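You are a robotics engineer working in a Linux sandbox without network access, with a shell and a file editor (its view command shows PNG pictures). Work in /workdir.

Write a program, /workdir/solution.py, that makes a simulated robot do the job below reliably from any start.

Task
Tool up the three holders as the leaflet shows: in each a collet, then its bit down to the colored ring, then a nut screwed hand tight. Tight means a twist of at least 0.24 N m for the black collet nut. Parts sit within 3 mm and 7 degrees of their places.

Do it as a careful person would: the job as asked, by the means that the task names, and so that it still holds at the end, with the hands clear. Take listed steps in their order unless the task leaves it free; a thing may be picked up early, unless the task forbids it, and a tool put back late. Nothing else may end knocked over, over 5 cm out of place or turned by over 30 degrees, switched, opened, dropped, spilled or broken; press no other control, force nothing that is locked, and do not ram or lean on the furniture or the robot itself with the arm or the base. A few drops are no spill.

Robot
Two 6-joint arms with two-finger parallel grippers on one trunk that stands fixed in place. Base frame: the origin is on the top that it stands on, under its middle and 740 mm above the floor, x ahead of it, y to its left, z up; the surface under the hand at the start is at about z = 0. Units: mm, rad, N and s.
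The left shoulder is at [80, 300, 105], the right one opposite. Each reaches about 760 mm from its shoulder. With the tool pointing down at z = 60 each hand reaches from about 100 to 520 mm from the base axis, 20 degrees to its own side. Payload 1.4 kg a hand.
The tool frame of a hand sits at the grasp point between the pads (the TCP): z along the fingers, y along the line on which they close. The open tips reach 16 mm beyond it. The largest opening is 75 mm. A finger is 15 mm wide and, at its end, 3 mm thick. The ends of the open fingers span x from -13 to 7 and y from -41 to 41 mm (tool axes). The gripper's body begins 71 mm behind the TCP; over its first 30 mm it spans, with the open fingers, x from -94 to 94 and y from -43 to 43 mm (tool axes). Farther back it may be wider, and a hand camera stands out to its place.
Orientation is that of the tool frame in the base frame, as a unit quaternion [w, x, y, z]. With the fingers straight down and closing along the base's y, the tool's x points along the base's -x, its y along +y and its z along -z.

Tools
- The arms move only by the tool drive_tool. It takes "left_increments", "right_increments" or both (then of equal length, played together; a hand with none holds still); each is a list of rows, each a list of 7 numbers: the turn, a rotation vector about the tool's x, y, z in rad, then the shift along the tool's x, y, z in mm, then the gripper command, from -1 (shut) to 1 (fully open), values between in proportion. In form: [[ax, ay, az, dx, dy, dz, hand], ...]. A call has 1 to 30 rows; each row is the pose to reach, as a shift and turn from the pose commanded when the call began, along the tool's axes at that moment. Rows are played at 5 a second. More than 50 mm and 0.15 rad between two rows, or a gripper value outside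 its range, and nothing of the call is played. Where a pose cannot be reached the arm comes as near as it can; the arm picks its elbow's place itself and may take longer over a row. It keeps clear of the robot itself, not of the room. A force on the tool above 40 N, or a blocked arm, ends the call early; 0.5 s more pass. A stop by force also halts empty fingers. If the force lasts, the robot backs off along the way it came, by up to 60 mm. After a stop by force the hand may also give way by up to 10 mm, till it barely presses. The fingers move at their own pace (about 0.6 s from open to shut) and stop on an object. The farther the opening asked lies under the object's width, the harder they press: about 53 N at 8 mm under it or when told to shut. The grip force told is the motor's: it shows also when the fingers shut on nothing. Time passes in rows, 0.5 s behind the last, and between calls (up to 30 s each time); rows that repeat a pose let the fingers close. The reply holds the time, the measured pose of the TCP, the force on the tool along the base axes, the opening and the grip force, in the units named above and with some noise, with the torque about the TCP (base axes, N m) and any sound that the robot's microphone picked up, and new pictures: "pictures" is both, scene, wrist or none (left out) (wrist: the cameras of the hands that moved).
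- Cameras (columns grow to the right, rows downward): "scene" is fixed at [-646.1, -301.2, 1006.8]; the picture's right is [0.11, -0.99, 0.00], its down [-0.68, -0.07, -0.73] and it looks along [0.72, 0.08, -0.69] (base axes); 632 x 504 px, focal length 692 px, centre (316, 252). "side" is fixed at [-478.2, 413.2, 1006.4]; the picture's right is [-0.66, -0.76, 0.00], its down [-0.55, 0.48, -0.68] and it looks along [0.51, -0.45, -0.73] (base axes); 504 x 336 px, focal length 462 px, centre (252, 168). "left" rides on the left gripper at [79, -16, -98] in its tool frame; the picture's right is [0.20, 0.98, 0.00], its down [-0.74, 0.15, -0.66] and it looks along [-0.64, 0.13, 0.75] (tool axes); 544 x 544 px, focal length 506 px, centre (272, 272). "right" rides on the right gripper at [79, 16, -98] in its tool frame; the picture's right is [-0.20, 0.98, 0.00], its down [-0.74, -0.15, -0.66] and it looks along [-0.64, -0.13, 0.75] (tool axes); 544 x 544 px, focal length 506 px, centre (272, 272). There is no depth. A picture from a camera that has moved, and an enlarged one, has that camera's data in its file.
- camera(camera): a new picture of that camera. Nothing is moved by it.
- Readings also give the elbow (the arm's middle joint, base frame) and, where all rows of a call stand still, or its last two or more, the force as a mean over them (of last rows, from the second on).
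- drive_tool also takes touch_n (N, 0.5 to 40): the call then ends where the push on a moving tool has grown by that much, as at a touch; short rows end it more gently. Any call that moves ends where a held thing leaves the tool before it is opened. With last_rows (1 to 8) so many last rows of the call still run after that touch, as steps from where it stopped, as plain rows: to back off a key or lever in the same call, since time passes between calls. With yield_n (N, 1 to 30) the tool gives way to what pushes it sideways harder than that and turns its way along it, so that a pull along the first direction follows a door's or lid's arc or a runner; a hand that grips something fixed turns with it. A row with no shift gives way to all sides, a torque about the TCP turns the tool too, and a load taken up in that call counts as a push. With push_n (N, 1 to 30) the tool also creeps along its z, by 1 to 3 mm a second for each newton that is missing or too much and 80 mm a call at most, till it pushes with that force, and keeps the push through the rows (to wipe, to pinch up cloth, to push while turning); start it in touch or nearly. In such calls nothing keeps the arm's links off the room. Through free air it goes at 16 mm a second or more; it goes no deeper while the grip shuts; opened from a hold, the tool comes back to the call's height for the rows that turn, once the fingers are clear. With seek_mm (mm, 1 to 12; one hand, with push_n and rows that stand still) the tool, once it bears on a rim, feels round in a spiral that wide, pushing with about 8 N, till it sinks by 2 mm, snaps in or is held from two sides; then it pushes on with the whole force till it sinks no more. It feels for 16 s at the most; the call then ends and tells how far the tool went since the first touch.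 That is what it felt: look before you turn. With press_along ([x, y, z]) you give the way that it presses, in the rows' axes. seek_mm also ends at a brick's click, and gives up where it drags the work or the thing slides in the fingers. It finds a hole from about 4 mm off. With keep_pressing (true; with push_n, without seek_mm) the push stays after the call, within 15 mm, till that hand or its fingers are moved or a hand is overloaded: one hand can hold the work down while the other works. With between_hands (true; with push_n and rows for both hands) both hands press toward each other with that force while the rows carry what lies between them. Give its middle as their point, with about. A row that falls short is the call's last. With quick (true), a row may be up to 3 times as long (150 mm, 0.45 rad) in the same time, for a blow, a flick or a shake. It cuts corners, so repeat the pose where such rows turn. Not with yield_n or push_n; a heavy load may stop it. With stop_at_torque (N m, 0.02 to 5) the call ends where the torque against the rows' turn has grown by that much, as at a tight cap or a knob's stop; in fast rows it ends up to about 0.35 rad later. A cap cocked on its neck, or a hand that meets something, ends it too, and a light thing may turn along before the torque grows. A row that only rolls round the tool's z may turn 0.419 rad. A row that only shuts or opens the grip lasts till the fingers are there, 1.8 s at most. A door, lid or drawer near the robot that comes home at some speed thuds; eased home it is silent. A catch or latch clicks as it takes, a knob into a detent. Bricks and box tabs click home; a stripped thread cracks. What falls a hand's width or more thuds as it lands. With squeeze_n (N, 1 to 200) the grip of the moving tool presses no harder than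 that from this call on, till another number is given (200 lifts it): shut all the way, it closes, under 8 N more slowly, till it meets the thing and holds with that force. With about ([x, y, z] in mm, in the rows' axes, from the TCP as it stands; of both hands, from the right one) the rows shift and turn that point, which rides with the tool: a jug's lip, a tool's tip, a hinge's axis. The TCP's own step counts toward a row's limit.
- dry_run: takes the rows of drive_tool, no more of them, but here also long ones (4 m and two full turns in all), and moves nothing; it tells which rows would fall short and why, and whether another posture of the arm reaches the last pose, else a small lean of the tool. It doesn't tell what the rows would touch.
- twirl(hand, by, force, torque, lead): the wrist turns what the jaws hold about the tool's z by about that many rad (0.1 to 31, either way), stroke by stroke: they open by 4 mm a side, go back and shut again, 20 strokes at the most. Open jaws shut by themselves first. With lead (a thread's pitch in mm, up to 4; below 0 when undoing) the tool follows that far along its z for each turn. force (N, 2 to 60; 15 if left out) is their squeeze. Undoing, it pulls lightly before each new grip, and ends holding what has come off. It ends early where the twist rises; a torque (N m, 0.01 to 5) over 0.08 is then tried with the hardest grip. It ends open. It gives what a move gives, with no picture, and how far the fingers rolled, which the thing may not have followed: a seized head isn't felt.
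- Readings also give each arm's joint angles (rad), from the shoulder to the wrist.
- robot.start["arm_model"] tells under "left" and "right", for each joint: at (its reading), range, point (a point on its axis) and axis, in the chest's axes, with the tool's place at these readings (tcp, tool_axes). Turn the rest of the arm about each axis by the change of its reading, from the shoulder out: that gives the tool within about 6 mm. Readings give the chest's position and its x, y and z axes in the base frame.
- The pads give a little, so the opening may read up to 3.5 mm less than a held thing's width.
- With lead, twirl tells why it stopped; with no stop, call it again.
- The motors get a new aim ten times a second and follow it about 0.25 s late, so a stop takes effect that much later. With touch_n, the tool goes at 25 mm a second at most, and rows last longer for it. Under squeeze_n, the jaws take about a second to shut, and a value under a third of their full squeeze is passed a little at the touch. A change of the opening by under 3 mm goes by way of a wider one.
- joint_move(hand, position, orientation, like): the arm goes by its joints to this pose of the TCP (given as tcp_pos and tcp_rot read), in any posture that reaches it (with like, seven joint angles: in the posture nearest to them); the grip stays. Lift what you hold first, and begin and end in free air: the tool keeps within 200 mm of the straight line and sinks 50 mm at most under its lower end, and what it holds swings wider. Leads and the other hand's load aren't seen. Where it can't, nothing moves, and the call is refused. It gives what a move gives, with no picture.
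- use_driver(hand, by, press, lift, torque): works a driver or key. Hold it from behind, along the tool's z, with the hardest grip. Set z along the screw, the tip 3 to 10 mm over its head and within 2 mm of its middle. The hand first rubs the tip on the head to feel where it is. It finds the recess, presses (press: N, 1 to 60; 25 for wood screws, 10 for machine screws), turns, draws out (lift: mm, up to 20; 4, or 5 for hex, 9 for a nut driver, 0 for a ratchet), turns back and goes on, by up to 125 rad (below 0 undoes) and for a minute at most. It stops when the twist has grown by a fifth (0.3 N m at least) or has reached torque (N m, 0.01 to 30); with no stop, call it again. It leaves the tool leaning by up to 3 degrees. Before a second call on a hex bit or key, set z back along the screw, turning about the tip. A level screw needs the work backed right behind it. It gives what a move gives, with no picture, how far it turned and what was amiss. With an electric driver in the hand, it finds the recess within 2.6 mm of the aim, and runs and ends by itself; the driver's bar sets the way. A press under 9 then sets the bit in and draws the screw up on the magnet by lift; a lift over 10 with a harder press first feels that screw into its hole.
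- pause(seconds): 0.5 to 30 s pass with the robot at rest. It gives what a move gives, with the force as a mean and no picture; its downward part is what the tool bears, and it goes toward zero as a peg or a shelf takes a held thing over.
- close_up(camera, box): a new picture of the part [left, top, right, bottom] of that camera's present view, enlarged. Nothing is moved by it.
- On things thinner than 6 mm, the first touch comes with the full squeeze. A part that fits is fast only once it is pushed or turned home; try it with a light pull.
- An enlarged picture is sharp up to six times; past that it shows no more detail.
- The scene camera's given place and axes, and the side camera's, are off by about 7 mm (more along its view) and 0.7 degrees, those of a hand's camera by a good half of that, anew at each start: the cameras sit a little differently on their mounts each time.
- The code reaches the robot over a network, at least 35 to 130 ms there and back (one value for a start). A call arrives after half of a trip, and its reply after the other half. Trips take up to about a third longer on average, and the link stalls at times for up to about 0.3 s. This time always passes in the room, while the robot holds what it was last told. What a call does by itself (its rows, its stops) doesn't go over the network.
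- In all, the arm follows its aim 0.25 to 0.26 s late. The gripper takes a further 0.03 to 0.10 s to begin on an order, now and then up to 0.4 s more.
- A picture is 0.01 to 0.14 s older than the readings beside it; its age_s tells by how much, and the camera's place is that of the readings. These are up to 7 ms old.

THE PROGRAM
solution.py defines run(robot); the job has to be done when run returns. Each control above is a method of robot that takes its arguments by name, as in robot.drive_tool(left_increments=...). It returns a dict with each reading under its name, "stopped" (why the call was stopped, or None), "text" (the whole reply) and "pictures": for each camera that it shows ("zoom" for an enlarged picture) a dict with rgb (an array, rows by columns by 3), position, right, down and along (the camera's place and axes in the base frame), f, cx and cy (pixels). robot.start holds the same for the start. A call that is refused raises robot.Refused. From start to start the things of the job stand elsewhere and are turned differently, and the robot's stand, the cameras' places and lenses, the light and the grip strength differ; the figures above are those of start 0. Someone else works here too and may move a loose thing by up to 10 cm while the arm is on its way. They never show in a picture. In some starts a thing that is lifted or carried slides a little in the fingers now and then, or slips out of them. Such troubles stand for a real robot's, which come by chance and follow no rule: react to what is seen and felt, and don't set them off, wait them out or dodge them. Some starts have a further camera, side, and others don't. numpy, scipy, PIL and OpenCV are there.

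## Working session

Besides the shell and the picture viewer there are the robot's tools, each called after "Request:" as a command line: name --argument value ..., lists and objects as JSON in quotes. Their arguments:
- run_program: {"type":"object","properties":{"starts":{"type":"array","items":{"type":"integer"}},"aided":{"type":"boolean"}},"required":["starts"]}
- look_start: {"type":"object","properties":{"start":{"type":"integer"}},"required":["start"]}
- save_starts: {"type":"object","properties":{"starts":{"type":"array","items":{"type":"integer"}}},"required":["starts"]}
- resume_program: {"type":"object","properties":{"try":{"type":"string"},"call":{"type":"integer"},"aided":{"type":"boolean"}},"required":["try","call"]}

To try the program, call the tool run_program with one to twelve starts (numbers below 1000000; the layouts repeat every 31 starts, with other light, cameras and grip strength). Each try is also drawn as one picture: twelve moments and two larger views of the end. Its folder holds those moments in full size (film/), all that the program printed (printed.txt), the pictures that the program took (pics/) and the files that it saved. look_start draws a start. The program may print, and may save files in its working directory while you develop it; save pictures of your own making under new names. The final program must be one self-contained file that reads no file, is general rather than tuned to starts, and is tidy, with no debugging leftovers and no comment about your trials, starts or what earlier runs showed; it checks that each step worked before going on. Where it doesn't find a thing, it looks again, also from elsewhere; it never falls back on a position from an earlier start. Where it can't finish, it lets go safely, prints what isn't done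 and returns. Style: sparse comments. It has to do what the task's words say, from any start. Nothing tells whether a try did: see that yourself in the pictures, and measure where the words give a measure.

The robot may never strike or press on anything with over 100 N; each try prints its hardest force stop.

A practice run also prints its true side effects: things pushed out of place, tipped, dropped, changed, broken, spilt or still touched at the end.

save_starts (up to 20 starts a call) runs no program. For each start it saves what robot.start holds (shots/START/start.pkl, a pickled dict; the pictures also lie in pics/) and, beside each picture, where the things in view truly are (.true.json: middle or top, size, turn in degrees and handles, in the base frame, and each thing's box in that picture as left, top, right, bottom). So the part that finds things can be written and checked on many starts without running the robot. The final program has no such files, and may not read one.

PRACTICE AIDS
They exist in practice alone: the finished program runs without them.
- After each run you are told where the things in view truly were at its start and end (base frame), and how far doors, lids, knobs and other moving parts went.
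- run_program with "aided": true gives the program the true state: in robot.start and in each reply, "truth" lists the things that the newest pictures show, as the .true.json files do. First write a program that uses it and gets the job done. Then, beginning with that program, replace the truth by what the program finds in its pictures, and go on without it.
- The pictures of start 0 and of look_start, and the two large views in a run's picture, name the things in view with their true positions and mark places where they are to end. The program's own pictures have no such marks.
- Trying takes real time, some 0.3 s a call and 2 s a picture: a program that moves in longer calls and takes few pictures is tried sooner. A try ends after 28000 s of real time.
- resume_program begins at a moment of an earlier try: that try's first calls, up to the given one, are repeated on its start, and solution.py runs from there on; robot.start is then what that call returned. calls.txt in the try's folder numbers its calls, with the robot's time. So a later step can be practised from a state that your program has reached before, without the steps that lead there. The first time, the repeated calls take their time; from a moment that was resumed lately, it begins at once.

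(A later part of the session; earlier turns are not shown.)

Request:
run_program --starts '[77,78,79,80,81,82,83,84,85,86,87,88]'

```text
start 77: the program ran to its end; ended at 931 s after 431 calls; force stops 0; side effects: none; picture: runs/039_start77/film.png
truly, at the start (base frame, mm): spring collet middle [166.0, 97.0, 16.0], turned 31.0 degrees; spring collet middle [399.0, 75.0, 16.0], turned -176.0 degrees; spring collet middle [414.0, -29.0, 16.0], turned -161.0 degrees; blue drill bit middle [297.0, 42.0, 36.0], turned -45.0 degrees; green sanding drum middle [332.0, 7.0, 33.0], turned -45.0 degrees; red ball probe middle [262.0, 78.0, 34.0], turned -45.0 degrees; black collet nut middle [405.0, -241.0, 11.0], turned -130.0 degrees; black collet nut middle [375.0, -324.0, 11.0], turned 37.0 degrees; black collet nut middle [487.0, -479.0, 11.0], turned -15.0 degrees; tooling leaflet middle [685.0, -79.0, 133.0], turned -37.0 degrees
truly, at the end (base frame, mm): spring collet middle [512.0, -244.0, 73.0], turned 136.0 degrees; blue drill bit middle [392.0, -124.0, 98.0], turned -60.0 degrees; green sanding drum middle [452.0, -184.0, 95.0], turned -1.0 degrees; red ball probe middle [513.0, -244.0, 96.0], turned 180.0 degrees; black collet nut middle [513.0, -244.0, 81.0], turned 160.0 degrees; black collet nut middle [453.0, -184.0, 81.0], turned 39.0 degrees; black collet nut middle [392.0, -124.0, 81.0], turned 14.0 degrees

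start 78: the program ran to its end; ended at 1204 s after 631 calls; force stops 0; side effects: none; picture: runs/039_start78/film.png
truly, at the start (base frame, mm): spring collet middle [224.0, -81.0, 16.0], turned -73.0 degrees; spring collet middle [373.0, 145.0, 16.0], turned 145.0 degrees; spring collet middle [255.0, 171.0, 16.0], turned 107.0 degrees; blue drill bit middle [230.0, 90.0, 36.0], turned 0.0 degrees; green sanding drum middle [280.0, 90.0, 33.0], turned 0.0 degrees; red ball probe middle [180.0, 90.0, 34.0], turned 0.0 degrees; black collet nut middle [507.0, 119.0, 11.0], turned 51.0 degrees; black collet nut middle [505.0, -68.0, 11.0], turned -4.0 degrees; black collet nut middle [679.0, -13.0, 11.0], turned 95.0 degrees; tooling leaflet middle [528.0, 348.0, 133.0], turned 0.0 degrees
truly, at the end (base frame, mm): spring collet middle [585.0, 40.0, 73.0], turned -102.0 degrees; spring collet middle [500.0, 40.0, 72.0], turned 82.0 degrees; spring collet middle [415.0, 40.0, 72.0], turned 83.0 degrees; blue drill bit middle [414.0, 40.0, 98.0], turned -35.0 degrees; green sanding drum middle [499.0, 40.0, 95.0], turned 37.0 degrees; red ball probe middle [585.0, 40.0, 96.0], turned 34.0 degrees; black collet nut middle [500.0, 40.0, 81.0], turned 52.0 degrees; black collet nut middle [415.0, 40.0, 81.0], turned -5.0 degrees; black collet nut middle [585.0, 40.0, 81.0], turned 77.0 degrees; tooling leaflet middle [528.0, 348.0, 133.0], turned 0.0 degrees

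start 79: the program ran to its end; ended at 870 s after 403 calls; force stops 0; side effects: none; picture: runs/039_start79/film.png
truly, at the start (base frame, mm): spring collet middle [308.0, 79.0, 16.0], turned 74.0 degrees; spring collet middle [199.0, 165.0, 16.0], turned -100.0 degrees; spring collet middle [428.0, -151.0, 16.0], turned 144.0 degrees; blue drill bit middle [156.0, 42.0, 36.0], turned -45.0 degrees; green sanding drum middle [191.0, 7.0, 33.0], turned -45.0 degrees; red ball probe middle [120.0, 78.0, 34.0], turned -45.0 degrees; black collet nut middle [374.0, -122.0, 11.0], turned -34.0 degrees; black collet nut middle [381.0, -357.0, 11.0], turned -3.0 degrees; black collet nut middle [505.0, -411.0, 11.0], turned -151.0 degrees; tooling leaflet middle [566.0, -51.0, 133.0], turned -38.0 degrees
truly, at the end (base frame, mm): spring collet middle [371.0, -244.0, 72.0], turned -23.0 degrees; spring collet middle [251.0, -124.0, 72.0], turned 157.0 degrees; blue drill bit middle [251.0, -124.0, 98.0], turned -120.0 degrees; green sanding drum middle [311.0, -184.0, 95.0], turned 23.0 degrees; red ball probe middle [371.0, -244.0, 96.0], turned -168.0 degrees; black collet nut middle [371.0, -244.0, 81.0], turned -117.0 degrees; black collet nut middle [251.0, -124.0, 81.0], turned 23.0 degrees; black collet nut middle [311.0, -184.0, 81.0], turned -134.0 degrees

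start 80: the program ran to its end; ended at 896 s after 427 calls; force stops 0; side effects: none; picture: runs/039_start80/film.png
truly, at the start (base frame, mm): spring collet middle [414.0, 21.0, 16.0], turned 133.0 degrees; spring collet middle [278.0, -211.0, 16.0], turned -29.0 degrees; spring collet middle [452.0, -25.0, 16.0], turned 135.0 degrees; blue drill bit middle [262.0, 78.0, 36.0], turned -45.0 degrees; green sanding drum middle [297.0, 42.0, 33.0], turned -45.0 degrees; red ball probe middle [226.0, 113.0, 34.0], turned -45.0 degrees; black collet nut middle [723.0, -485.0, 11.0], turned 23.0 degrees; black collet nut middle [327.0, -185.0, 11.0], turned 171.0 degrees; black collet nut middle [490.0, -371.0, 11.0], turned -162.0 degrees; tooling leaflet middle [587.0, 95.0, 133.0], turned -51.0 degrees
truly, at the end (base frame, mm): spring collet middle [477.0, -209.0, 72.0], turned 109.0 degrees; spring collet middle [357.0, -89.0, 73.0], turned -17.0 degrees; spring collet middle [418.0, -148.0, 72.0], turned 134.0 degrees; blue drill bit middle [477.0, -209.0, 98.0], turned -97.0 degrees; green sanding drum middle [417.0, -149.0, 95.0], turned 25.0 degrees; red ball probe middle [357.0, -88.0, 96.0], turned -144.0 degrees; black collet nut middle [477.0, -209.0, 81.0], turned 61.0 degrees; black collet nut middle [417.0, -148.0, 81.0], turned 161.0 degrees; black collet nut middle [357.0, -88.0, 81.0], turned -134.0 degrees

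start 81: the program ran to its end; ended at 1023 s after 463 calls; force stops 0; side effects: none; picture: runs/039_start81/film.png
truly, at the start (base frame, mm): spring collet middle [19.0, 124.0, 16.0], turned 49.0 degrees; spring collet middle [261.0, 81.0, 16.0], turned -143.0 degrees; spring collet middle [430.0, -119.0, 16.0], turned -11.0 degrees; blue drill bit middle [191.0, 78.0, 36.0], turned -45.0 degrees; green sanding drum middle [226.0, 42.0, 33.0], turned -45.0 degrees; black collet nut middle [653.0, -495.0, 11.0], turned -95.0 degrees; black collet nut middle [551.0, -186.0, 11.0], turned 89.0 degrees; black collet nut middle [502.0, -358.0, 11.0], turned 39.0 degrees; tooling leaflet middle [613.0, -19.0, 133.0], turned -38.0 degrees
truly, at the end (base frame, mm): spring collet middle [346.0, -148.0, 72.0], turned -84.0 degrees; spring collet middle [406.0, -209.0, 72.0], turned -115.0 degrees; spring collet middle [286.0, -88.0, 72.0], turned -1.0 degrees; blue drill bit middle [286.0, -88.0, 98.0], turned -120.0 degrees; green sanding drum middle [346.0, -148.0, 95.0], turned 23.0 degrees; red ball probe middle [406.0, -209.0, 96.0], turned -168.0 degrees; black collet nut middle [407.0, -209.0, 81.0], turned -82.0 degrees; black collet nut middle [346.0, -148.0, 81.0], turned 84.0 degrees; black collet nut middle [286.0, -88.0, 81.0], turned 65.0 degrees

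start 82: the program ran to its end; ended at 832 s after 357 calls; force stops 0; side effects: none; picture: runs/039_start82/film.png
truly, at the start (base frame, mm): spring collet middle [311.0, -144.0, 16.0], turned 153.0 degrees; spring collet middle [240.0, -218.0, 16.0], turned 22.0 degrees; spring collet middle [-1.0, 118.0, 16.0], turned -46.0 degrees; blue drill bit middle [226.0, 113.0, 36.0], turned -45.0 degrees; green sanding drum middle [262.0, 78.0, 33.0], turned -45.0 degrees; red ball probe middle [191.0, 148.0, 34.0], turned -45.0 degrees; black collet nut middle [564.0, -255.0, 11.0], turned -118.0 degrees; black collet nut middle [461.0, 8.0, 11.0], turned 40.0 degrees; black collet nut middle [371.0, -250.0, 11.0], turned -128.0 degrees; tooling leaflet middle [562.0, 136.0, 133.0], turned -48.0 degrees
truly, at the end (base frame, mm): spring collet middle [382.0, -113.0, 72.0], turned 139.0 degrees; spring collet middle [321.0, -53.0, 72.0], turned 46.0 degrees; spring collet middle [441.0, -174.0, 72.0], turned -169.0 degrees; blue drill bit middle [322.0, -53.0, 98.0], turned -119.0 degrees; green sanding drum middle [382.0, -113.0, 95.0], turned -155.0 degrees; red ball probe middle [442.0, -174.0, 96.0], turned -167.0 degrees; black collet nut middle [382.0, -113.0, 81.0], turned -117.0 degrees; black collet nut middle [442.0, -173.0, 81.0], turned 17.0 degrees; black collet nut middle [322.0, -53.0, 81.0], turned -103.0 degrees

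start 83: the program ran to its end; ended at 872 s after 427 calls; force stops 0; side effects: none; picture: runs/039_start83/film.png
truly, at the start (base frame, mm): spring collet middle [192.0, -86.0, 16.0], turned -144.0 degrees; spring collet middle [166.0, -40.0, 16.0], turned -147.0 degrees; spring collet middle [259.0, 233.0, 16.0], turned 2.0 degrees; blue drill bit middle [226.0, 113.0, 36.0], turned -45.0 degrees; green sanding drum middle [262.0, 78.0, 33.0], turned -45.0 degrees; red ball probe middle [191.0, 148.0, 34.0], turned -45.0 degrees; black collet nut middle [439.0, -453.0, 11.0], turned -75.0 degrees; black collet nut middle [540.0, -145.0, 11.0], turned 98.0 degrees; black collet nut middle [599.0, -202.0, 11.0], turned 165.0 degrees; tooling leaflet middle [632.0, 37.0, 133.0], turned -41.0 degrees
truly, at the end (base frame, mm): spring collet middle [382.0, -113.0, 72.0], turned -179.0 degrees; spring collet middle [321.0, -53.0, 72.0], turned 178.0 degrees; spring collet middle [441.0, -173.0, 72.0], turned -48.0 degrees; blue drill bit middle [321.0, -53.0, 98.0], turned -120.0 degrees; green sanding drum middle [381.0, -113.0, 95.0], turned -156.0 degrees; red ball probe middle [441.0, -173.0, 96.0], turned -168.0 degrees; black collet nut middle [322.0, -53.0, 81.0], turned -37.0 degrees; black collet nut middle [382.0, -113.0, 81.0], turned 98.0 degrees; black collet nut middle [442.0, -173.0, 81.0], turned 126.0 degrees

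start 84: the program ran to its end; ended at 863 s after 374 calls; force stops 0; side effects: none; picture: runs/039_start84/film.png
truly, at the start (base frame, mm): spring collet middle [284.0, -36.0, 16.0], turned 28.0 degrees; spring collet middle [290.0, 61.0, 16.0], turned -64.0 degrees; spring collet middle [82.0, 124.0, 16.0], turned 87.0 degrees; blue drill bit middle [191.0, 7.0, 36.0], turned -45.0 degrees; green sanding drum middle [226.0, -28.0, 33.0], turned -45.0 degrees; red ball probe middle [156.0, 42.0, 34.0], turned -45.0 degrees; black collet nut middle [373.0, -112.0, 11.0], turned 18.0 degrees; black collet nut middle [442.0, -441.0, 11.0], turned -89.0 degrees; black collet nut middle [559.0, -450.0, 11.0], turned -36.0 degrees; tooling leaflet middle [569.0, -57.0, 133.0], turned -38.0 degrees
truly, at the end (base frame, mm): spring collet middle [406.0, -279.0, 72.0], turned 28.0 degrees; spring collet middle [286.0, -159.0, 73.0], turned -136.0 degrees; spring collet middle [346.0, -219.0, 72.0], turned 5.0 degrees; blue drill bit middle [286.0, -159.0, 98.0], turned -119.0 degrees; green sanding drum middle [346.0, -219.0, 95.0], turned 12.0 degrees; red ball probe middle [406.0, -279.0, 96.0], turned -179.0 degrees; black collet nut middle [346.0, -219.0, 81.0], turned -53.0 degrees; black collet nut middle [286.0, -159.0, 81.0], turned -51.0 degrees; black collet nut middle [407.0, -279.0, 81.0], turned -47.0 degrees

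start 85: the program ran to its end; ended at 892 s after 400 calls; force stops 0; side effects: none; picture: runs/039_start85/film.png
truly, at the start (base frame, mm): spring collet middle [273.0, 206.0, 16.0], turned -162.0 degrees; spring collet middle [164.0, -100.0, 16.0], turned -152.0 degrees; spring collet middle [201.0, -70.0, 16.0], turned 57.0 degrees; blue drill bit middle [226.0, 113.0, 36.0], turned -45.0 degrees; green sanding drum middle [262.0, 78.0, 33.0], turned -45.0 degrees; red ball probe middle [191.0, 148.0, 34.0], turned -45.0 degrees; black collet nut middle [417.0, -419.0, 11.0], turned 19.0 degrees; black collet nut middle [559.0, -93.0, 11.0], turned -171.0 degrees; black collet nut middle [256.0, -224.0, 11.0], turned 166.0 degrees; tooling leaflet middle [571.0, 100.0, 133.0], turned -44.0 degrees
truly, at the end (base frame, mm): spring collet middle [442.0, -173.0, 72.0], turned 151.0 degrees; spring collet middle [381.0, -113.0, 72.0], turned 171.0 degrees; spring collet middle [322.0, -53.0, 72.0], turned 46.0 degrees; blue drill bit middle [322.0, -53.0, 98.0], turned -108.0 degrees; green sanding drum middle [381.0, -113.0, 95.0], turned -144.0 degrees; red ball probe middle [442.0, -173.0, 96.0], turned -156.0 degrees; black collet nut middle [382.0, -113.0, 81.0], turned 32.0 degrees; black collet nut middle [442.0, -173.0, 81.0], turned 167.0 degrees; black collet nut middle [322.0, -53.0, 81.0], turned 166.0 degrees

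start 86: the program ran to its end; ended at 1901 s after 803 calls; force stops 0; side effects: none; picture: runs/039_start86/film.png
truly, at the start (base frame, mm): spring collet middle [312.0, -214.0, 16.0], turned 102.0 degrees; spring collet middle [243.0, -123.0, 16.0], turned 105.0 degrees; spring collet middle [335.0, -58.0, 16.0], turned -34.0 degrees; blue drill bit middle [297.0, 42.0, 36.0], turned -45.0 degrees; green sanding drum middle [332.0, 7.0, 33.0], turned -45.0 degrees; red ball probe middle [262.0, 78.0, 34.0], turned -45.0 degrees; black collet nut middle [598.0, -322.0, 11.0], turned -132.0 degrees; black collet nut middle [505.0, -75.0, 11.0], turned -93.0 degrees; black collet nut middle [526.0, -535.0, 11.0], turned 158.0 degrees; tooling leaflet middle [642.0, 35.0, 133.0], turned -44.0 degrees
truly, at the end (base frame, mm): spring collet middle [334.0, -62.0, 47.0], turned 70.0 degrees; spring collet middle [336.0, -58.0, 16.0], turned -34.0 degrees; blue drill bit middle [392.0, -123.0, 98.0], turned -60.0 degrees; green sanding drum middle [332.0, 7.0, 33.0], turned -45.0 degrees; red ball probe middle [262.0, 78.0, 34.0], turned -45.0 degrees; black collet nut middle [598.0, -322.0, 11.0], turned -132.0 degrees; black collet nut middle [505.0, -75.0, 11.0], turned -93.0 degrees; black collet nut middle [392.0, -124.0, 81.0], turned 132.0 degrees
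Not done: holder 1 lacks its collet, its bit, its nut, the tightening of its nut (no collet is to be found)
Not done: holder 3 lacks its collet, its bit, its nut, the tightening of its nut (no collet is to be found)

start 87: the program ran to its end; ended at 965 s after 463 calls; force stops 0; side effects: none; picture: runs/039_start87/film.png
truly, at the start (base frame, mm): spring collet middle [300.0, 0.0, 16.0], turned -102.0 degrees; spring collet middle [231.0, -169.0, 16.0], turned 5.0 degrees; spring collet middle [62.0, 168.0, 16.0], turned -20.0 degrees; blue drill bit middle [191.0, 78.0, 36.0], turned -45.0 degrees; green sanding drum middle [226.0, 42.0, 33.0], turned -45.0 degrees; red ball probe middle [156.0, 113.0, 34.0], turned -45.0 degrees; black collet nut middle [542.0, -448.0, 11.0], turned 92.0 degrees; black collet nut middle [422.0, -341.0, 11.0], turned 158.0 degrees; black collet nut middle [668.0, -329.0, 11.0], turned -44.0 degrees; tooling leaflet middle [571.0, 52.0, 133.0], turned -39.0 degrees
truly, at the end (base frame, mm): spring collet middle [286.0, -89.0, 72.0], turned 17.0 degrees; spring collet middle [406.0, -209.0, 73.0], turned -114.0 degrees; blue drill bit middle [287.0, -89.0, 98.0], turned -108.0 degrees; green sanding drum middle [346.0, -148.0, 95.0], turned 34.0 degrees; red ball probe middle [407.0, -209.0, 96.0], turned -156.0 degrees; black collet nut middle [407.0, -209.0, 81.0], turned 108.0 degrees; black collet nut middle [286.0, -88.0, 81.0], turned -176.0 degrees; black collet nut middle [346.0, -148.0, 81.0], turned -41.0 degrees

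start 88: the program ran to its end; ended at 834 s after 375 calls; force stops 0; side effects: none; picture: runs/039_start88/film.png
truly, at the start (base frame, mm): spring collet middle [296.0, -29.0, 16.0], turned -25.0 degrees; spring collet middle [406.0, -90.0, 16.0], turned -84.0 degrees; spring collet middle [318.0, -75.0, 16.0], turned -100.0 degrees; blue drill bit middle [191.0, 7.0, 36.0], turned -45.0 degrees; green sanding drum middle [226.0, -28.0, 33.0], turned -45.0 degrees; red ball probe middle [156.0, 42.0, 34.0], turned -45.0 degrees; black collet nut middle [510.0, -305.0, 11.0], turned -78.0 degrees; black collet nut middle [601.0, -400.0, 11.0], turned -75.0 degrees; black collet nut middle [512.0, -482.0, 11.0], turned 65.0 degrees; tooling leaflet middle [559.0, -32.0, 133.0], turned -40.0 degrees
truly, at the end (base frame, mm): spring collet middle [406.0, -279.0, 73.0], turned -73.0 degrees; spring collet middle [286.0, -159.0, 72.0], turned -85.0 degrees; spring collet middle [346.0, -219.0, 73.0], turned -160.0 degrees; blue drill bit middle [286.0, -159.0, 98.0], turned -120.0 degrees; green sanding drum middle [346.0, -219.0, 95.0], turned 11.0 degrees; red ball probe middle [407.0, -279.0, 96.0], turned 178.0 degrees; black collet nut middle [286.0, -159.0, 81.0], turned -91.0 degrees; black collet nut middle [407.0, -279.0, 81.0], turned -96.0 degrees; black collet nut middle [346.0, -219.0, 81.0], turned 103.0 degrees; tooling leaflet middle [559.0, -32.0, 133.0], turned -40.0 degrees
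```

View /workdir/runs/039_start86/film.png

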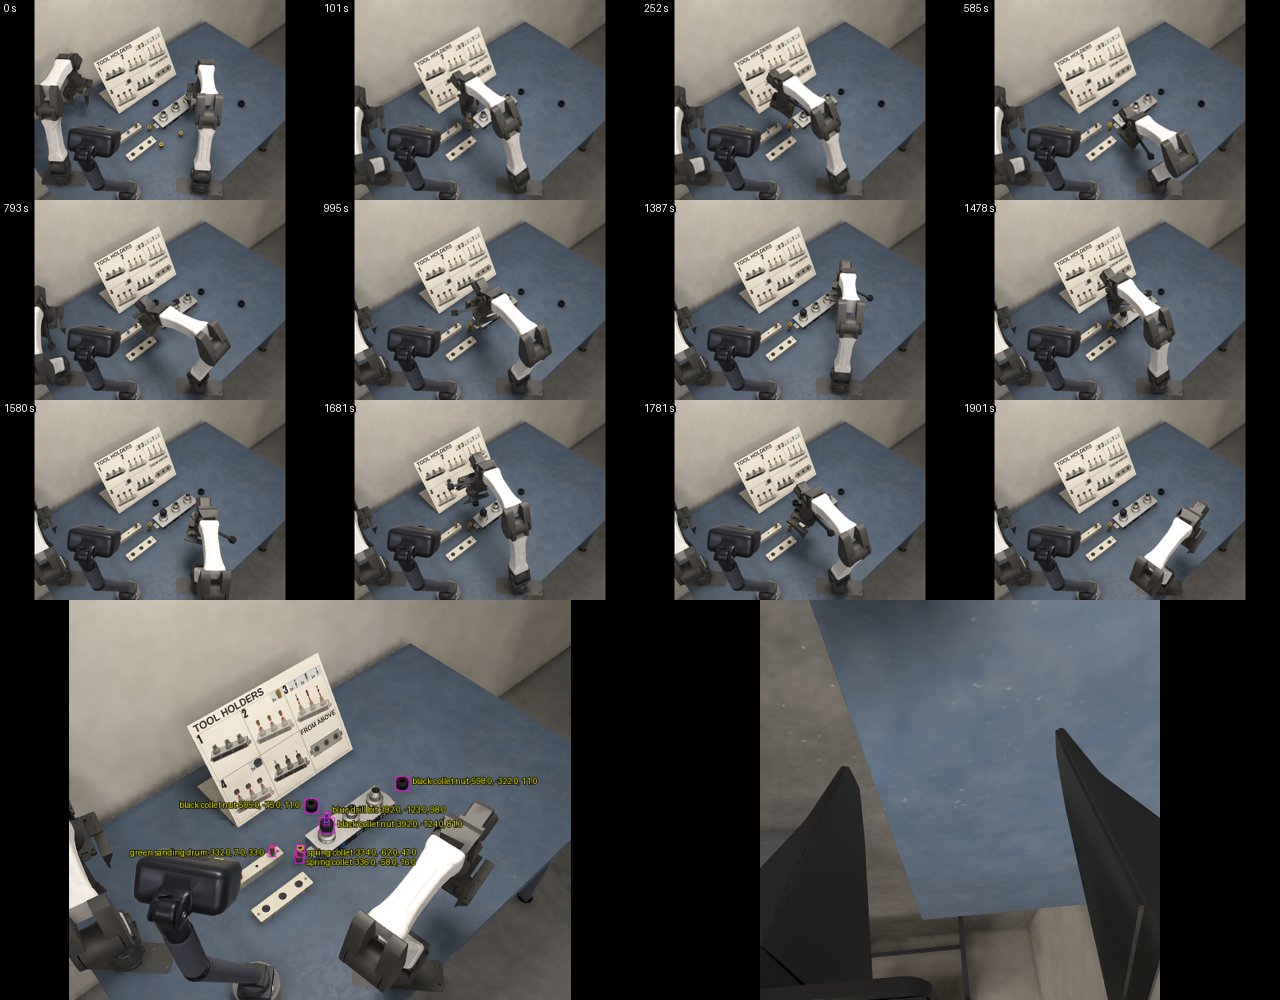

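View /workdir/runs/039_start80/film.png

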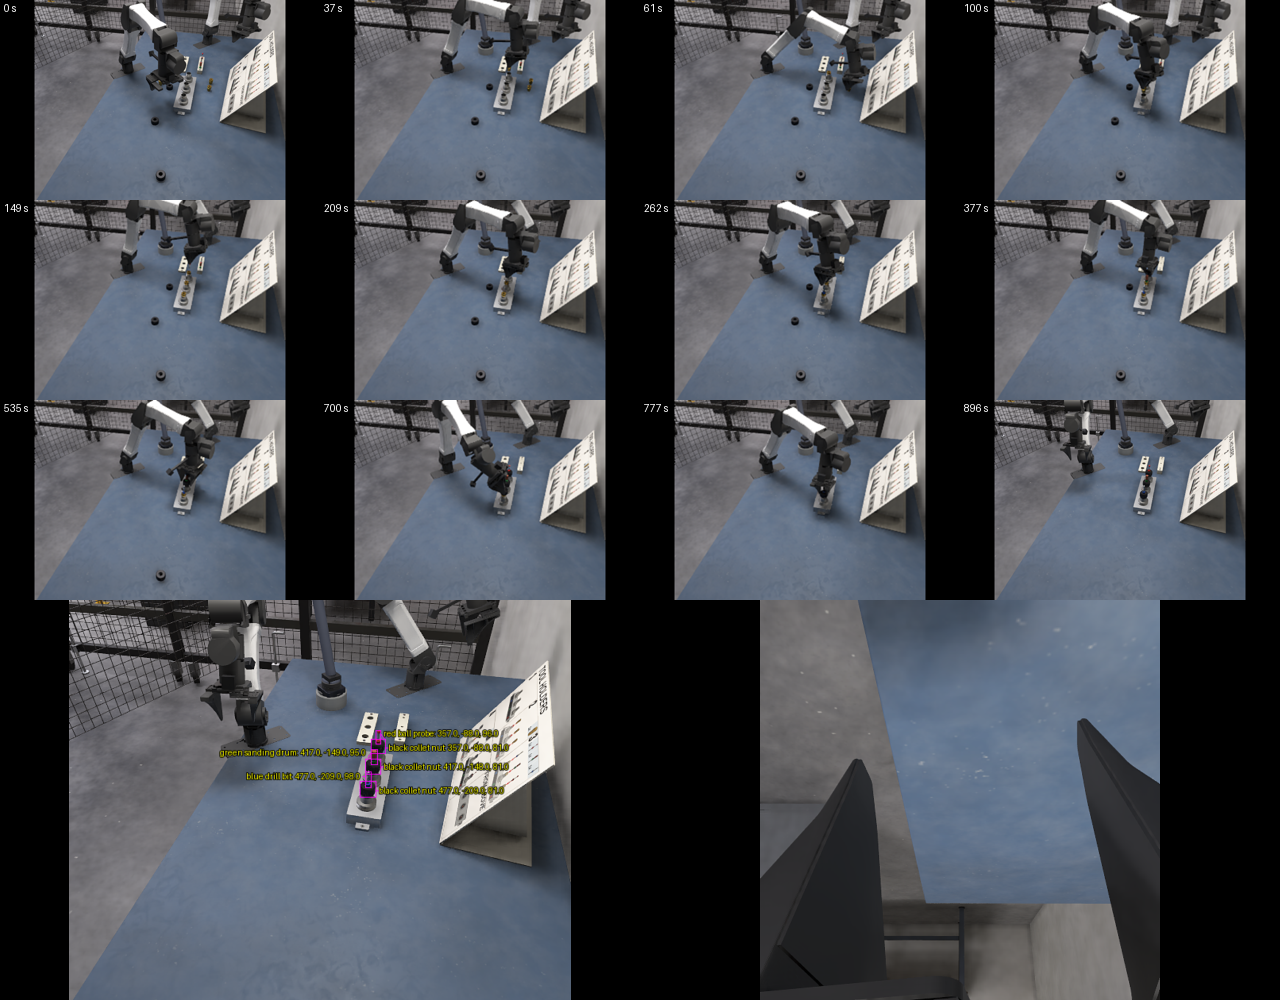

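```bash
cd /workdir; ls runs | tr '\n' ' '; ls dev; ls shots | tr '\n' ' '; cat dev/off.py; cat dev/dbg.py
```

```text
003_start1 005_start1 006_start1 006_start8 007_start1 007_start8 008_start1 008_start8 009_start1 010_start1 011_start1 012_start1 013_start1 014_start1 015_start0 015_start10 015_start11 015_start13 015_start14 015_start15 015_start3 015_start6 015_start7 015_start9 016_start12 017_start0 017_start11 017_start14 017_start16 017_start3 017_start6 017_start7 017_start8 018_start0 018_start12 018_start18 018_start25 018_start27 018_start29 018_start6 018_start8 019_start12 019_start27 019_start8 020_start12 020_start39 020_start8 021_start12 021_start8 022_start16 022_start18 022_start27 022_start29 022_start39 022_start43 023_start17 023_start19 023_start20 023_start21 023_start22 023_start23 023_start24 023_start26 023_start28 023_start30 023_start33 023_start35 024_start36 025_start17 025_start20 025_start24 025_start28 026_start0 026_start16 026_start22 026_start29 026_start33 026_start6 027_start0 028_start22 029_start16 030_start29 031_start0 032_start17 033_start20 034_start28 035_start17 036_start98 037_start62 037_start63 037_start65 037_start68 037_start69 037_start70 037_start71 037_start72 037_start73 037_start74 037_start75 037_start76 038_start98 039_start77 039_start78 039_start79 039_start80 039_start81 039_start82 039_start83 039_start84 039_start85 039_start86 039_start87 039_start88 an1.py
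an2.py
an3.py
an4.py
an5.py
ba.py
ba2.py
dbg.py
e0.py
eng.py
f2.py
fing.py
k.py
kin0.py
lib.py
mkresume.py
off.py
p1.py
plot.py
show.sh
slip.py
stack.py
t1.py
t10.py
t11.py
t12.py
t13.py
t14.py
t15.py
t16.py
t17.py
t18.py
t19.py
t2.py
t20.py
t21.py
t3.py
t4.py
t5.py
t6.py
t7.py
t8.py
t9.py
tile.py
x1.py
x10.py
x2.py
x3.py
x4.py
x5.py
x6.py
x7.py
x8.py
x9.py
0 1 10 11 12 13 14 15 16 17 18 19 20 21 22 23 24 25 26 27 28 29 3 30 31 32 33 35 36 5 6 64 66 67 7 8 9 """Offline: thaw a frozen job from a drop test."""
import glob, json, pickle, sys, types, numpy as np
from PIL import Image
np.set_printoptions(precision=2, suppress=True, linewidth=200)
def load():
    src=''.join(open(f).read() for f in sorted(glob.glob('/workdir/src/[a-y]_*.py')))+open('/workdir/dev/slip.py').read().split('class Slipper')[0]
    m=types.ModuleType('sol'); sys.modules['sol']=m; exec(compile(src,'sol','exec'),m.__dict__); return m
def shot(run,name):
    d=json.load(open(f'/workdir/runs/{run}/pics/{name}.json')); d['rgb']=np.array(Image.open(f'/workdir/runs/{run}/pics/{name}.png').convert('RGB')); return d
def reply(run,n):
    return next(l[3] for l in pickle.load(open(f'/workdir/runs/{run}/log.pkl','rb')) if l[0]==n)


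# ================================================================ practice-only logging
import pickle, time as _time, traceback
np.set_printoptions(precision=2, suppress=True, linewidth=200)
LOG = []
_say = print
_file = open('log.txt', 'w')
def print(*a):
    _say(*a, file=_file, flush=True)
    if a and str(a[0]).startswith(('TROUBLE', 'Traceback', 'calls', 'Not done', 'Done', 'SAY')): _say(*[str(x)[-400:] for x in a])
NOTES = []


def overlay(pic, fits, label=''):
    im = (255 * (pic.rgb / 255.) ** .75).astype(np.uint8)
    for F in fits:
        uv, n, _ = F.project(pic, F.outline())
        if not len(uv): continue
        d, w = pic.nearest_edge(uv, n, 2)
        for p, g in zip(uv, (abs(d) < 1.2) & (w > .3)):
            cv2.circle(im, tuple(np.round((p - .5) * 16).astype(int)), 13, (0, 255, 0) if g else (255, 0, 255), -1, cv2.LINE_AA, 4)
    cv2.putText(im, label, (5, 30), 0, .5, (255, 255, 0)); return im


class Spy:
    def __init__(s, robot):
        s._r, s.start, s.Refused, s.n, s.t = robot, robot.start, robot.Refused, 0, 0.

    def __getattr__(s, name):
        def call(**kw):
            s.n += 1
            try:
                r = getattr(s._r, name)(**kw)
            except s.Refused as e:
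                print('  REFUSED', s.n, name, e); raise
            s.t = r.get('time', s.t)
            LOG.append((s.n, name, kw, {k: v for k, v in r.items() if k != 'pictures'}))
            if r.get('truth') and name != 'close_up':
                odd = [f"{t['name'][:9]}{[round(v) for v in t['centre']]}y{t['yaw']:.0f}t{t['tilt']:.0f}" for t in (r['truth'] if isinstance(r['truth'], list) else []) if isinstance(t, dict) and t.get('tilt', 0) > 5 and t['centre'][2] < 70]
                if odd: print('      TRUTH', s.n, *odd)
            extra = [l for l in r['text'].split('\n') if l and not l.startswith(('time', 'left_', 'right_', 'chest'))]
            if name not in ('dry_run', 'camera', 'close_up') and (r['stopped'] or any('picture' not in l.lower() and 'stops so far' not in l and 'joints allow' not in l and 'its own' not in l for l in extra)): print('  !!', s.n, name, r['stopped'] or [l for l in extra if 'joints allow' not in l])
            return r
        return call


_fit = Sight.fit
def _logged_fit(self, bodies, guess, pivot, spread, covered):
    F = _fit(self, bodies, guess, pivot, spread, covered)
    n = self.bench.robot.n; k = len(NOTES); NOTES.append(0)
    d = difference(F.T, guess, pivot)
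    print(f'   fit#{k} call {n} nb={len(bodies)} score {F.score:.2f} n {F.count} moved', d[:3], np.degrees(d[3:]), '|u| %.1f' % norm(F.u))
    cv2.imwrite(f'fit{k:03d}_{n:03d}.jpg', np.hstack([overlay(p, [F], f'#{k} call {n} {F.score:.2f}') for p in self.pictures])[..., ::-1], [1, 85])
    return F
Sight.fit = _logged_fit
_run = run
def run(robot):
    spy = Spy(robot)
    try:
        _run(spy)
    except Exception:
        print(traceback.format_exc())
    finally:
        print('calls', spy.n, 'time', spy.t)
        pickle.dump(LOG, open('log.pkl', 'wb'))

_depth = [0]
def _trace(cls, name):
    f = getattr(cls, name)
    def g(self, *a, **k):
        r = self.robot
        print('  ' * _depth[0] + f'> {name} call {r.n} t {r.t:.0f}'); _depth[0] += 1
        try: return f(self, *a, **k)
        finally: _depth[0] -= 1
    setattr(cls, name, g)
for _n in 'park look_at pick insert release set_down survey screw drag recover put_aside'.split(): _trace(Job, _n)
_settle = Arm.settle
def _logged_settle(self, goal, point, *a, **k):
    n = self.robot.n; m0 = apply(self.tool, point) - apply(goal, point); ok = _settle(self, goal, point, *a, **k)
    print('      settle', ok, self.robot.n - n, m0, '->', apply(self.tool, point) - apply(goal, point)); return ok
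Arm.settle = _logged_settle
_glide = Arm.glide
def _logged_glide(self, goal, *a, **k):
    r = _glide(self, goal, *a, **k); print('      glide', self.robot.n, goal[:3, 3], 'err', self.tool[:3, 3] - goal[:3, 3], 'F', self.force, 'gap', self.gap); return r
Arm.glide = _logged_glide
_inspect = Arm.inspect
def _logged_inspect(self, sight):
    _inspect(self, sight); H = self.held.in_hand; print('      in hand', apply(H, UP * (self.held.kind.low + 5)), 'axis', H[:3, 2])
Arm.inspect = _logged_inspect
_follow = Arm.follow
FOLLOWS = []
def _logged_follow(self, way, *a, **k):
    q0 = self.q; r = _follow(self, way, *a, **k); LOG.append((-1, 'follow', dict(q0=q0, way=np.array(way), q=self.q, k=k, F=self.force), {'stopped': r})); return r
Arm.follow = _logged_follow


def _after(cls, name, say):
    f = getattr(cls, name)
    def g(self, *a, **k):
        r = f(self, *a, **k); say(self, r, *a); return r
    setattr(cls, name, g)
_after(Job, 'measure', lambda s, r, arm, part: print('   height', part.kind.name, r))
_after(Job, 'plan', lambda s, r, parts, x: print('PLAN', parts[0].kind.name, x, r[0], r[2].cost, r[1].p, r[1].T[:3, 2], r[2].arm.name, np.degrees([r[2].tilt, r[2].yaw, r[3].yaw]), None if r[4] is None else r[4][:3, 3]))
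_after(Job, 'stroke', lambda s, r, arm, poses: print('   stroke', r, 'M', arm.moment, 'F', arm.force))
_after(Job, 'take_stock', lambda s, r: print('ORDER', s.order, [(p.kind.name, p.p) for p in s.loose]))
_after(Arm, 'lower', lambda s, r, *a: print('      lower', a, s.tool[:3, 3], 'F', s.force))
def _telling(name):
    f = getattr(Job, name)
    def g(self, *a):
        try: return f(self, *a)
        except Exception as e: print('TROUBLE', name, e); raise
    setattr(Job, name, g)
_telling('advance'); _telling('recover')
Arm.force = property(lambda s: np.array(s.reply[s.name + '_force']))
```

```bash
cd /workdir && ls runs/039_start80/pics | grep png | head -30 | tr '\n' ' '; head -30 runs/039_start80/calls.txt; cat dev/tile.py; ls runs/039_start86/pics | grep png | head -30 | tr '\n' ' '; head -30 runs/039_start86/calls.txt; grep -h ORDER runs/*/log.txt | cut -c1-40 | sort | uniq -c
```

```text
000_left.png 000_right.png 000_scene.png 000_side.png 001_zoom.png 002_zoom.png 003_zoom.png 004_zoom.png 005_zoom.png 006_zoom.png 007_zoom.png 008_zoom.png 009_zoom.png 010_zoom.png 012_zoom.png 013_zoom.png 014_zoom.png 016_right.png 018_right.png 021_right.png 022_right.png 033_right.png 035_zoom.png 039_right.png 040_zoom.png 045_right.png 047_zoom.png 048_right.png 049_right.png 059_right.png 1 1.8 s close_up
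2 2.5 s close_up
3 3.0 s close_up
4 3.5 s close_up
5 3.8 s close_up
6 4.0 s close_up
7 4.3 s close_up
8 4.5 s close_up
9 4.7 s close_up
10 5.0 s close_up
11 5.3 s close_up
12 5.5 s close_up
13 5.8 s close_up
14 7.7 s joint_move
15 11.0 s drive_tool
16 14.3 s drive_tool
17 19.4 s drive_tool
18 20.4 s drive_tool
19 22.2 s drive_tool
20 24.1 s drive_tool
21 26.1 s drive_tool
22 27.1 s drive_tool
23 28.0 s drive_tool
24 29.0 s drive_tool
25 30.0 s drive_tool
26 31.3 s drive_tool
27 33.1 s drive_tool
28 37.2 s drive_tool
29 37.2 s close_up
30 39.9 s drive_tool
import sys,glob
from PIL import Image,ImageDraw
def tile(fs,out,n=3,size=None):
    ims=[Image.open(f).convert('RGB') for f in fs]
    if size: ims=[im.resize((int(im.width*size/max(im.size)),int(im.height*size/max(im.size))),Image.LANCZOS) for im in ims]
    w=max(i.width for i in ims);h=max(i.height for i in ims)
    W=Image.new('RGB',(w*min(n,len(ims)),h*((len(ims)+n-1)//n)))
    for i,(im,f) in enumerate(zip(ims,fs)):
        ImageDraw.Draw(im).text((4,4),f.split('/')[-1][:-4],fill=(255,255,0));W.paste(im,(w*(i%n),h*(i//n)))
    W.save(out)
if __name__=='__main__':
    a=sys.argv;tile(a[4:],a[1],int(a[2]),int(a[3]) or None)
000_left.png 000_right.png 000_scene.png 000_side.png 001_zoom.png 002_zoom.png 003_zoom.png 004_zoom.png 005_zoom.png 006_zoom.png 007_zoom.png 008_zoom.png 009_zoom.png 011_zoom.png 012_zoom.png 013_zoom.png 014_zoom.png 015_zoom.png 017_right.png 022_right.png 023_scene.png 024_side.png 025_right.png 026_right.png 028_right.png 029_scene.png 030_side.png 031_right.png 033_right.png 035_scene.png 1 1.9 s close_up
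2 2.9 s close_up
3 3.2 s close_up
4 3.6 s close_up
5 3.9 s close_up
6 4.1 s close_up
7 4.5 s close_up
8 4.8 s close_up
9 5.0 s close_up
10 5.3 s close_up
11 5.6 s close_up
12 5.8 s close_up
13 6.2 s close_up
14 6.4 s close_up
15 8.2 s joint_move
16 11.6 s drive_tool
17 13.5 s joint_move
18 18.3 s drive_tool
19 22.7 s drive_tool
20 23.4 s camera
21 24.1 s camera
22 27.0 s drive_tool
23 31.6 s drive_tool
24 36.2 s drive_tool
25 37.0 s camera
26 37.8 s camera
27 45.3 s drive_tool
28 51.5 s drive_tool
29 52.5 s camera
30 53.0 s camera
      3 ORDER None [[0. 0. 0.]
      1 ORDER ['blue', 'green', 'red'] [('collet
      7 ORDER ['blue', 'green', 'red'] [('green 
      4 ORDER ['blue', 'green', 'red'] [('red bi
      2 ORDER ['blue', 'green', 'red'] [[0.   0.
      6 ORDER ['blue', 'green', 'red'] [[0.21 0.
      7 ORDER ['blue', 'green', 'red'] [[0.26 0.
      3 ORDER ['blue', 'green', 'red'] [[0.27 0.
      3 ORDER ['blue', 'green', 'red'] [[0.28 0.
      1 ORDER ['blue', 'green', 'red'] [[0.29 0.
      2 ORDER ['blue', 'green', 'red'] [[0.3  0.
      5 ORDER ['blue', 'green', 'red'] [[0.31 0.
      1 ORDER ['blue', 'green', 'red'] [[0.32 0.
      2 ORDER ['blue', 'green', 'red'] [[0.33 0.
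      2 ORDER ['blue', 'green', 'red'] [[0.34 0.
      1 ORDER ['blue', 'green', 'red'] [[0.35 0.
      2 ORDER ['blue', 'green', 'red'] [[0.36 0.
      4 ORDER ['blue', 'green', 'red'] [[0.39 0.
      3 ORDER ['blue', 'green', 'red'] [[0.42 0.
      1 ORDER ['blue', 'green', 'red'] [[0.44 0.
      1 ORDER ['blue', 'green', 'red'] [[0.53 0.
      2 ORDER ['blue', 'green', 'red'] [[0.55 0.
      1 ORDER ['blue', 'green', 'red'] [[0.6  0.
```

```bash
cd /workdir && P=runs/039_start80/pics; python3 dev/tile.py v/a.png 3 544 $P/000_scene.png $P/000_right.png $P/000_left.png $P/000_side.png $P/016_right.png $P/018_right.png; P=runs/039_start86/pics; python3 dev/tile.py v/b.png 3 544 $P/000_scene.png $P/000_right.png $P/001_zoom.png $P/002_zoom.png $P/017_right.png $P/022_right.png
```

```text
(no output)
```

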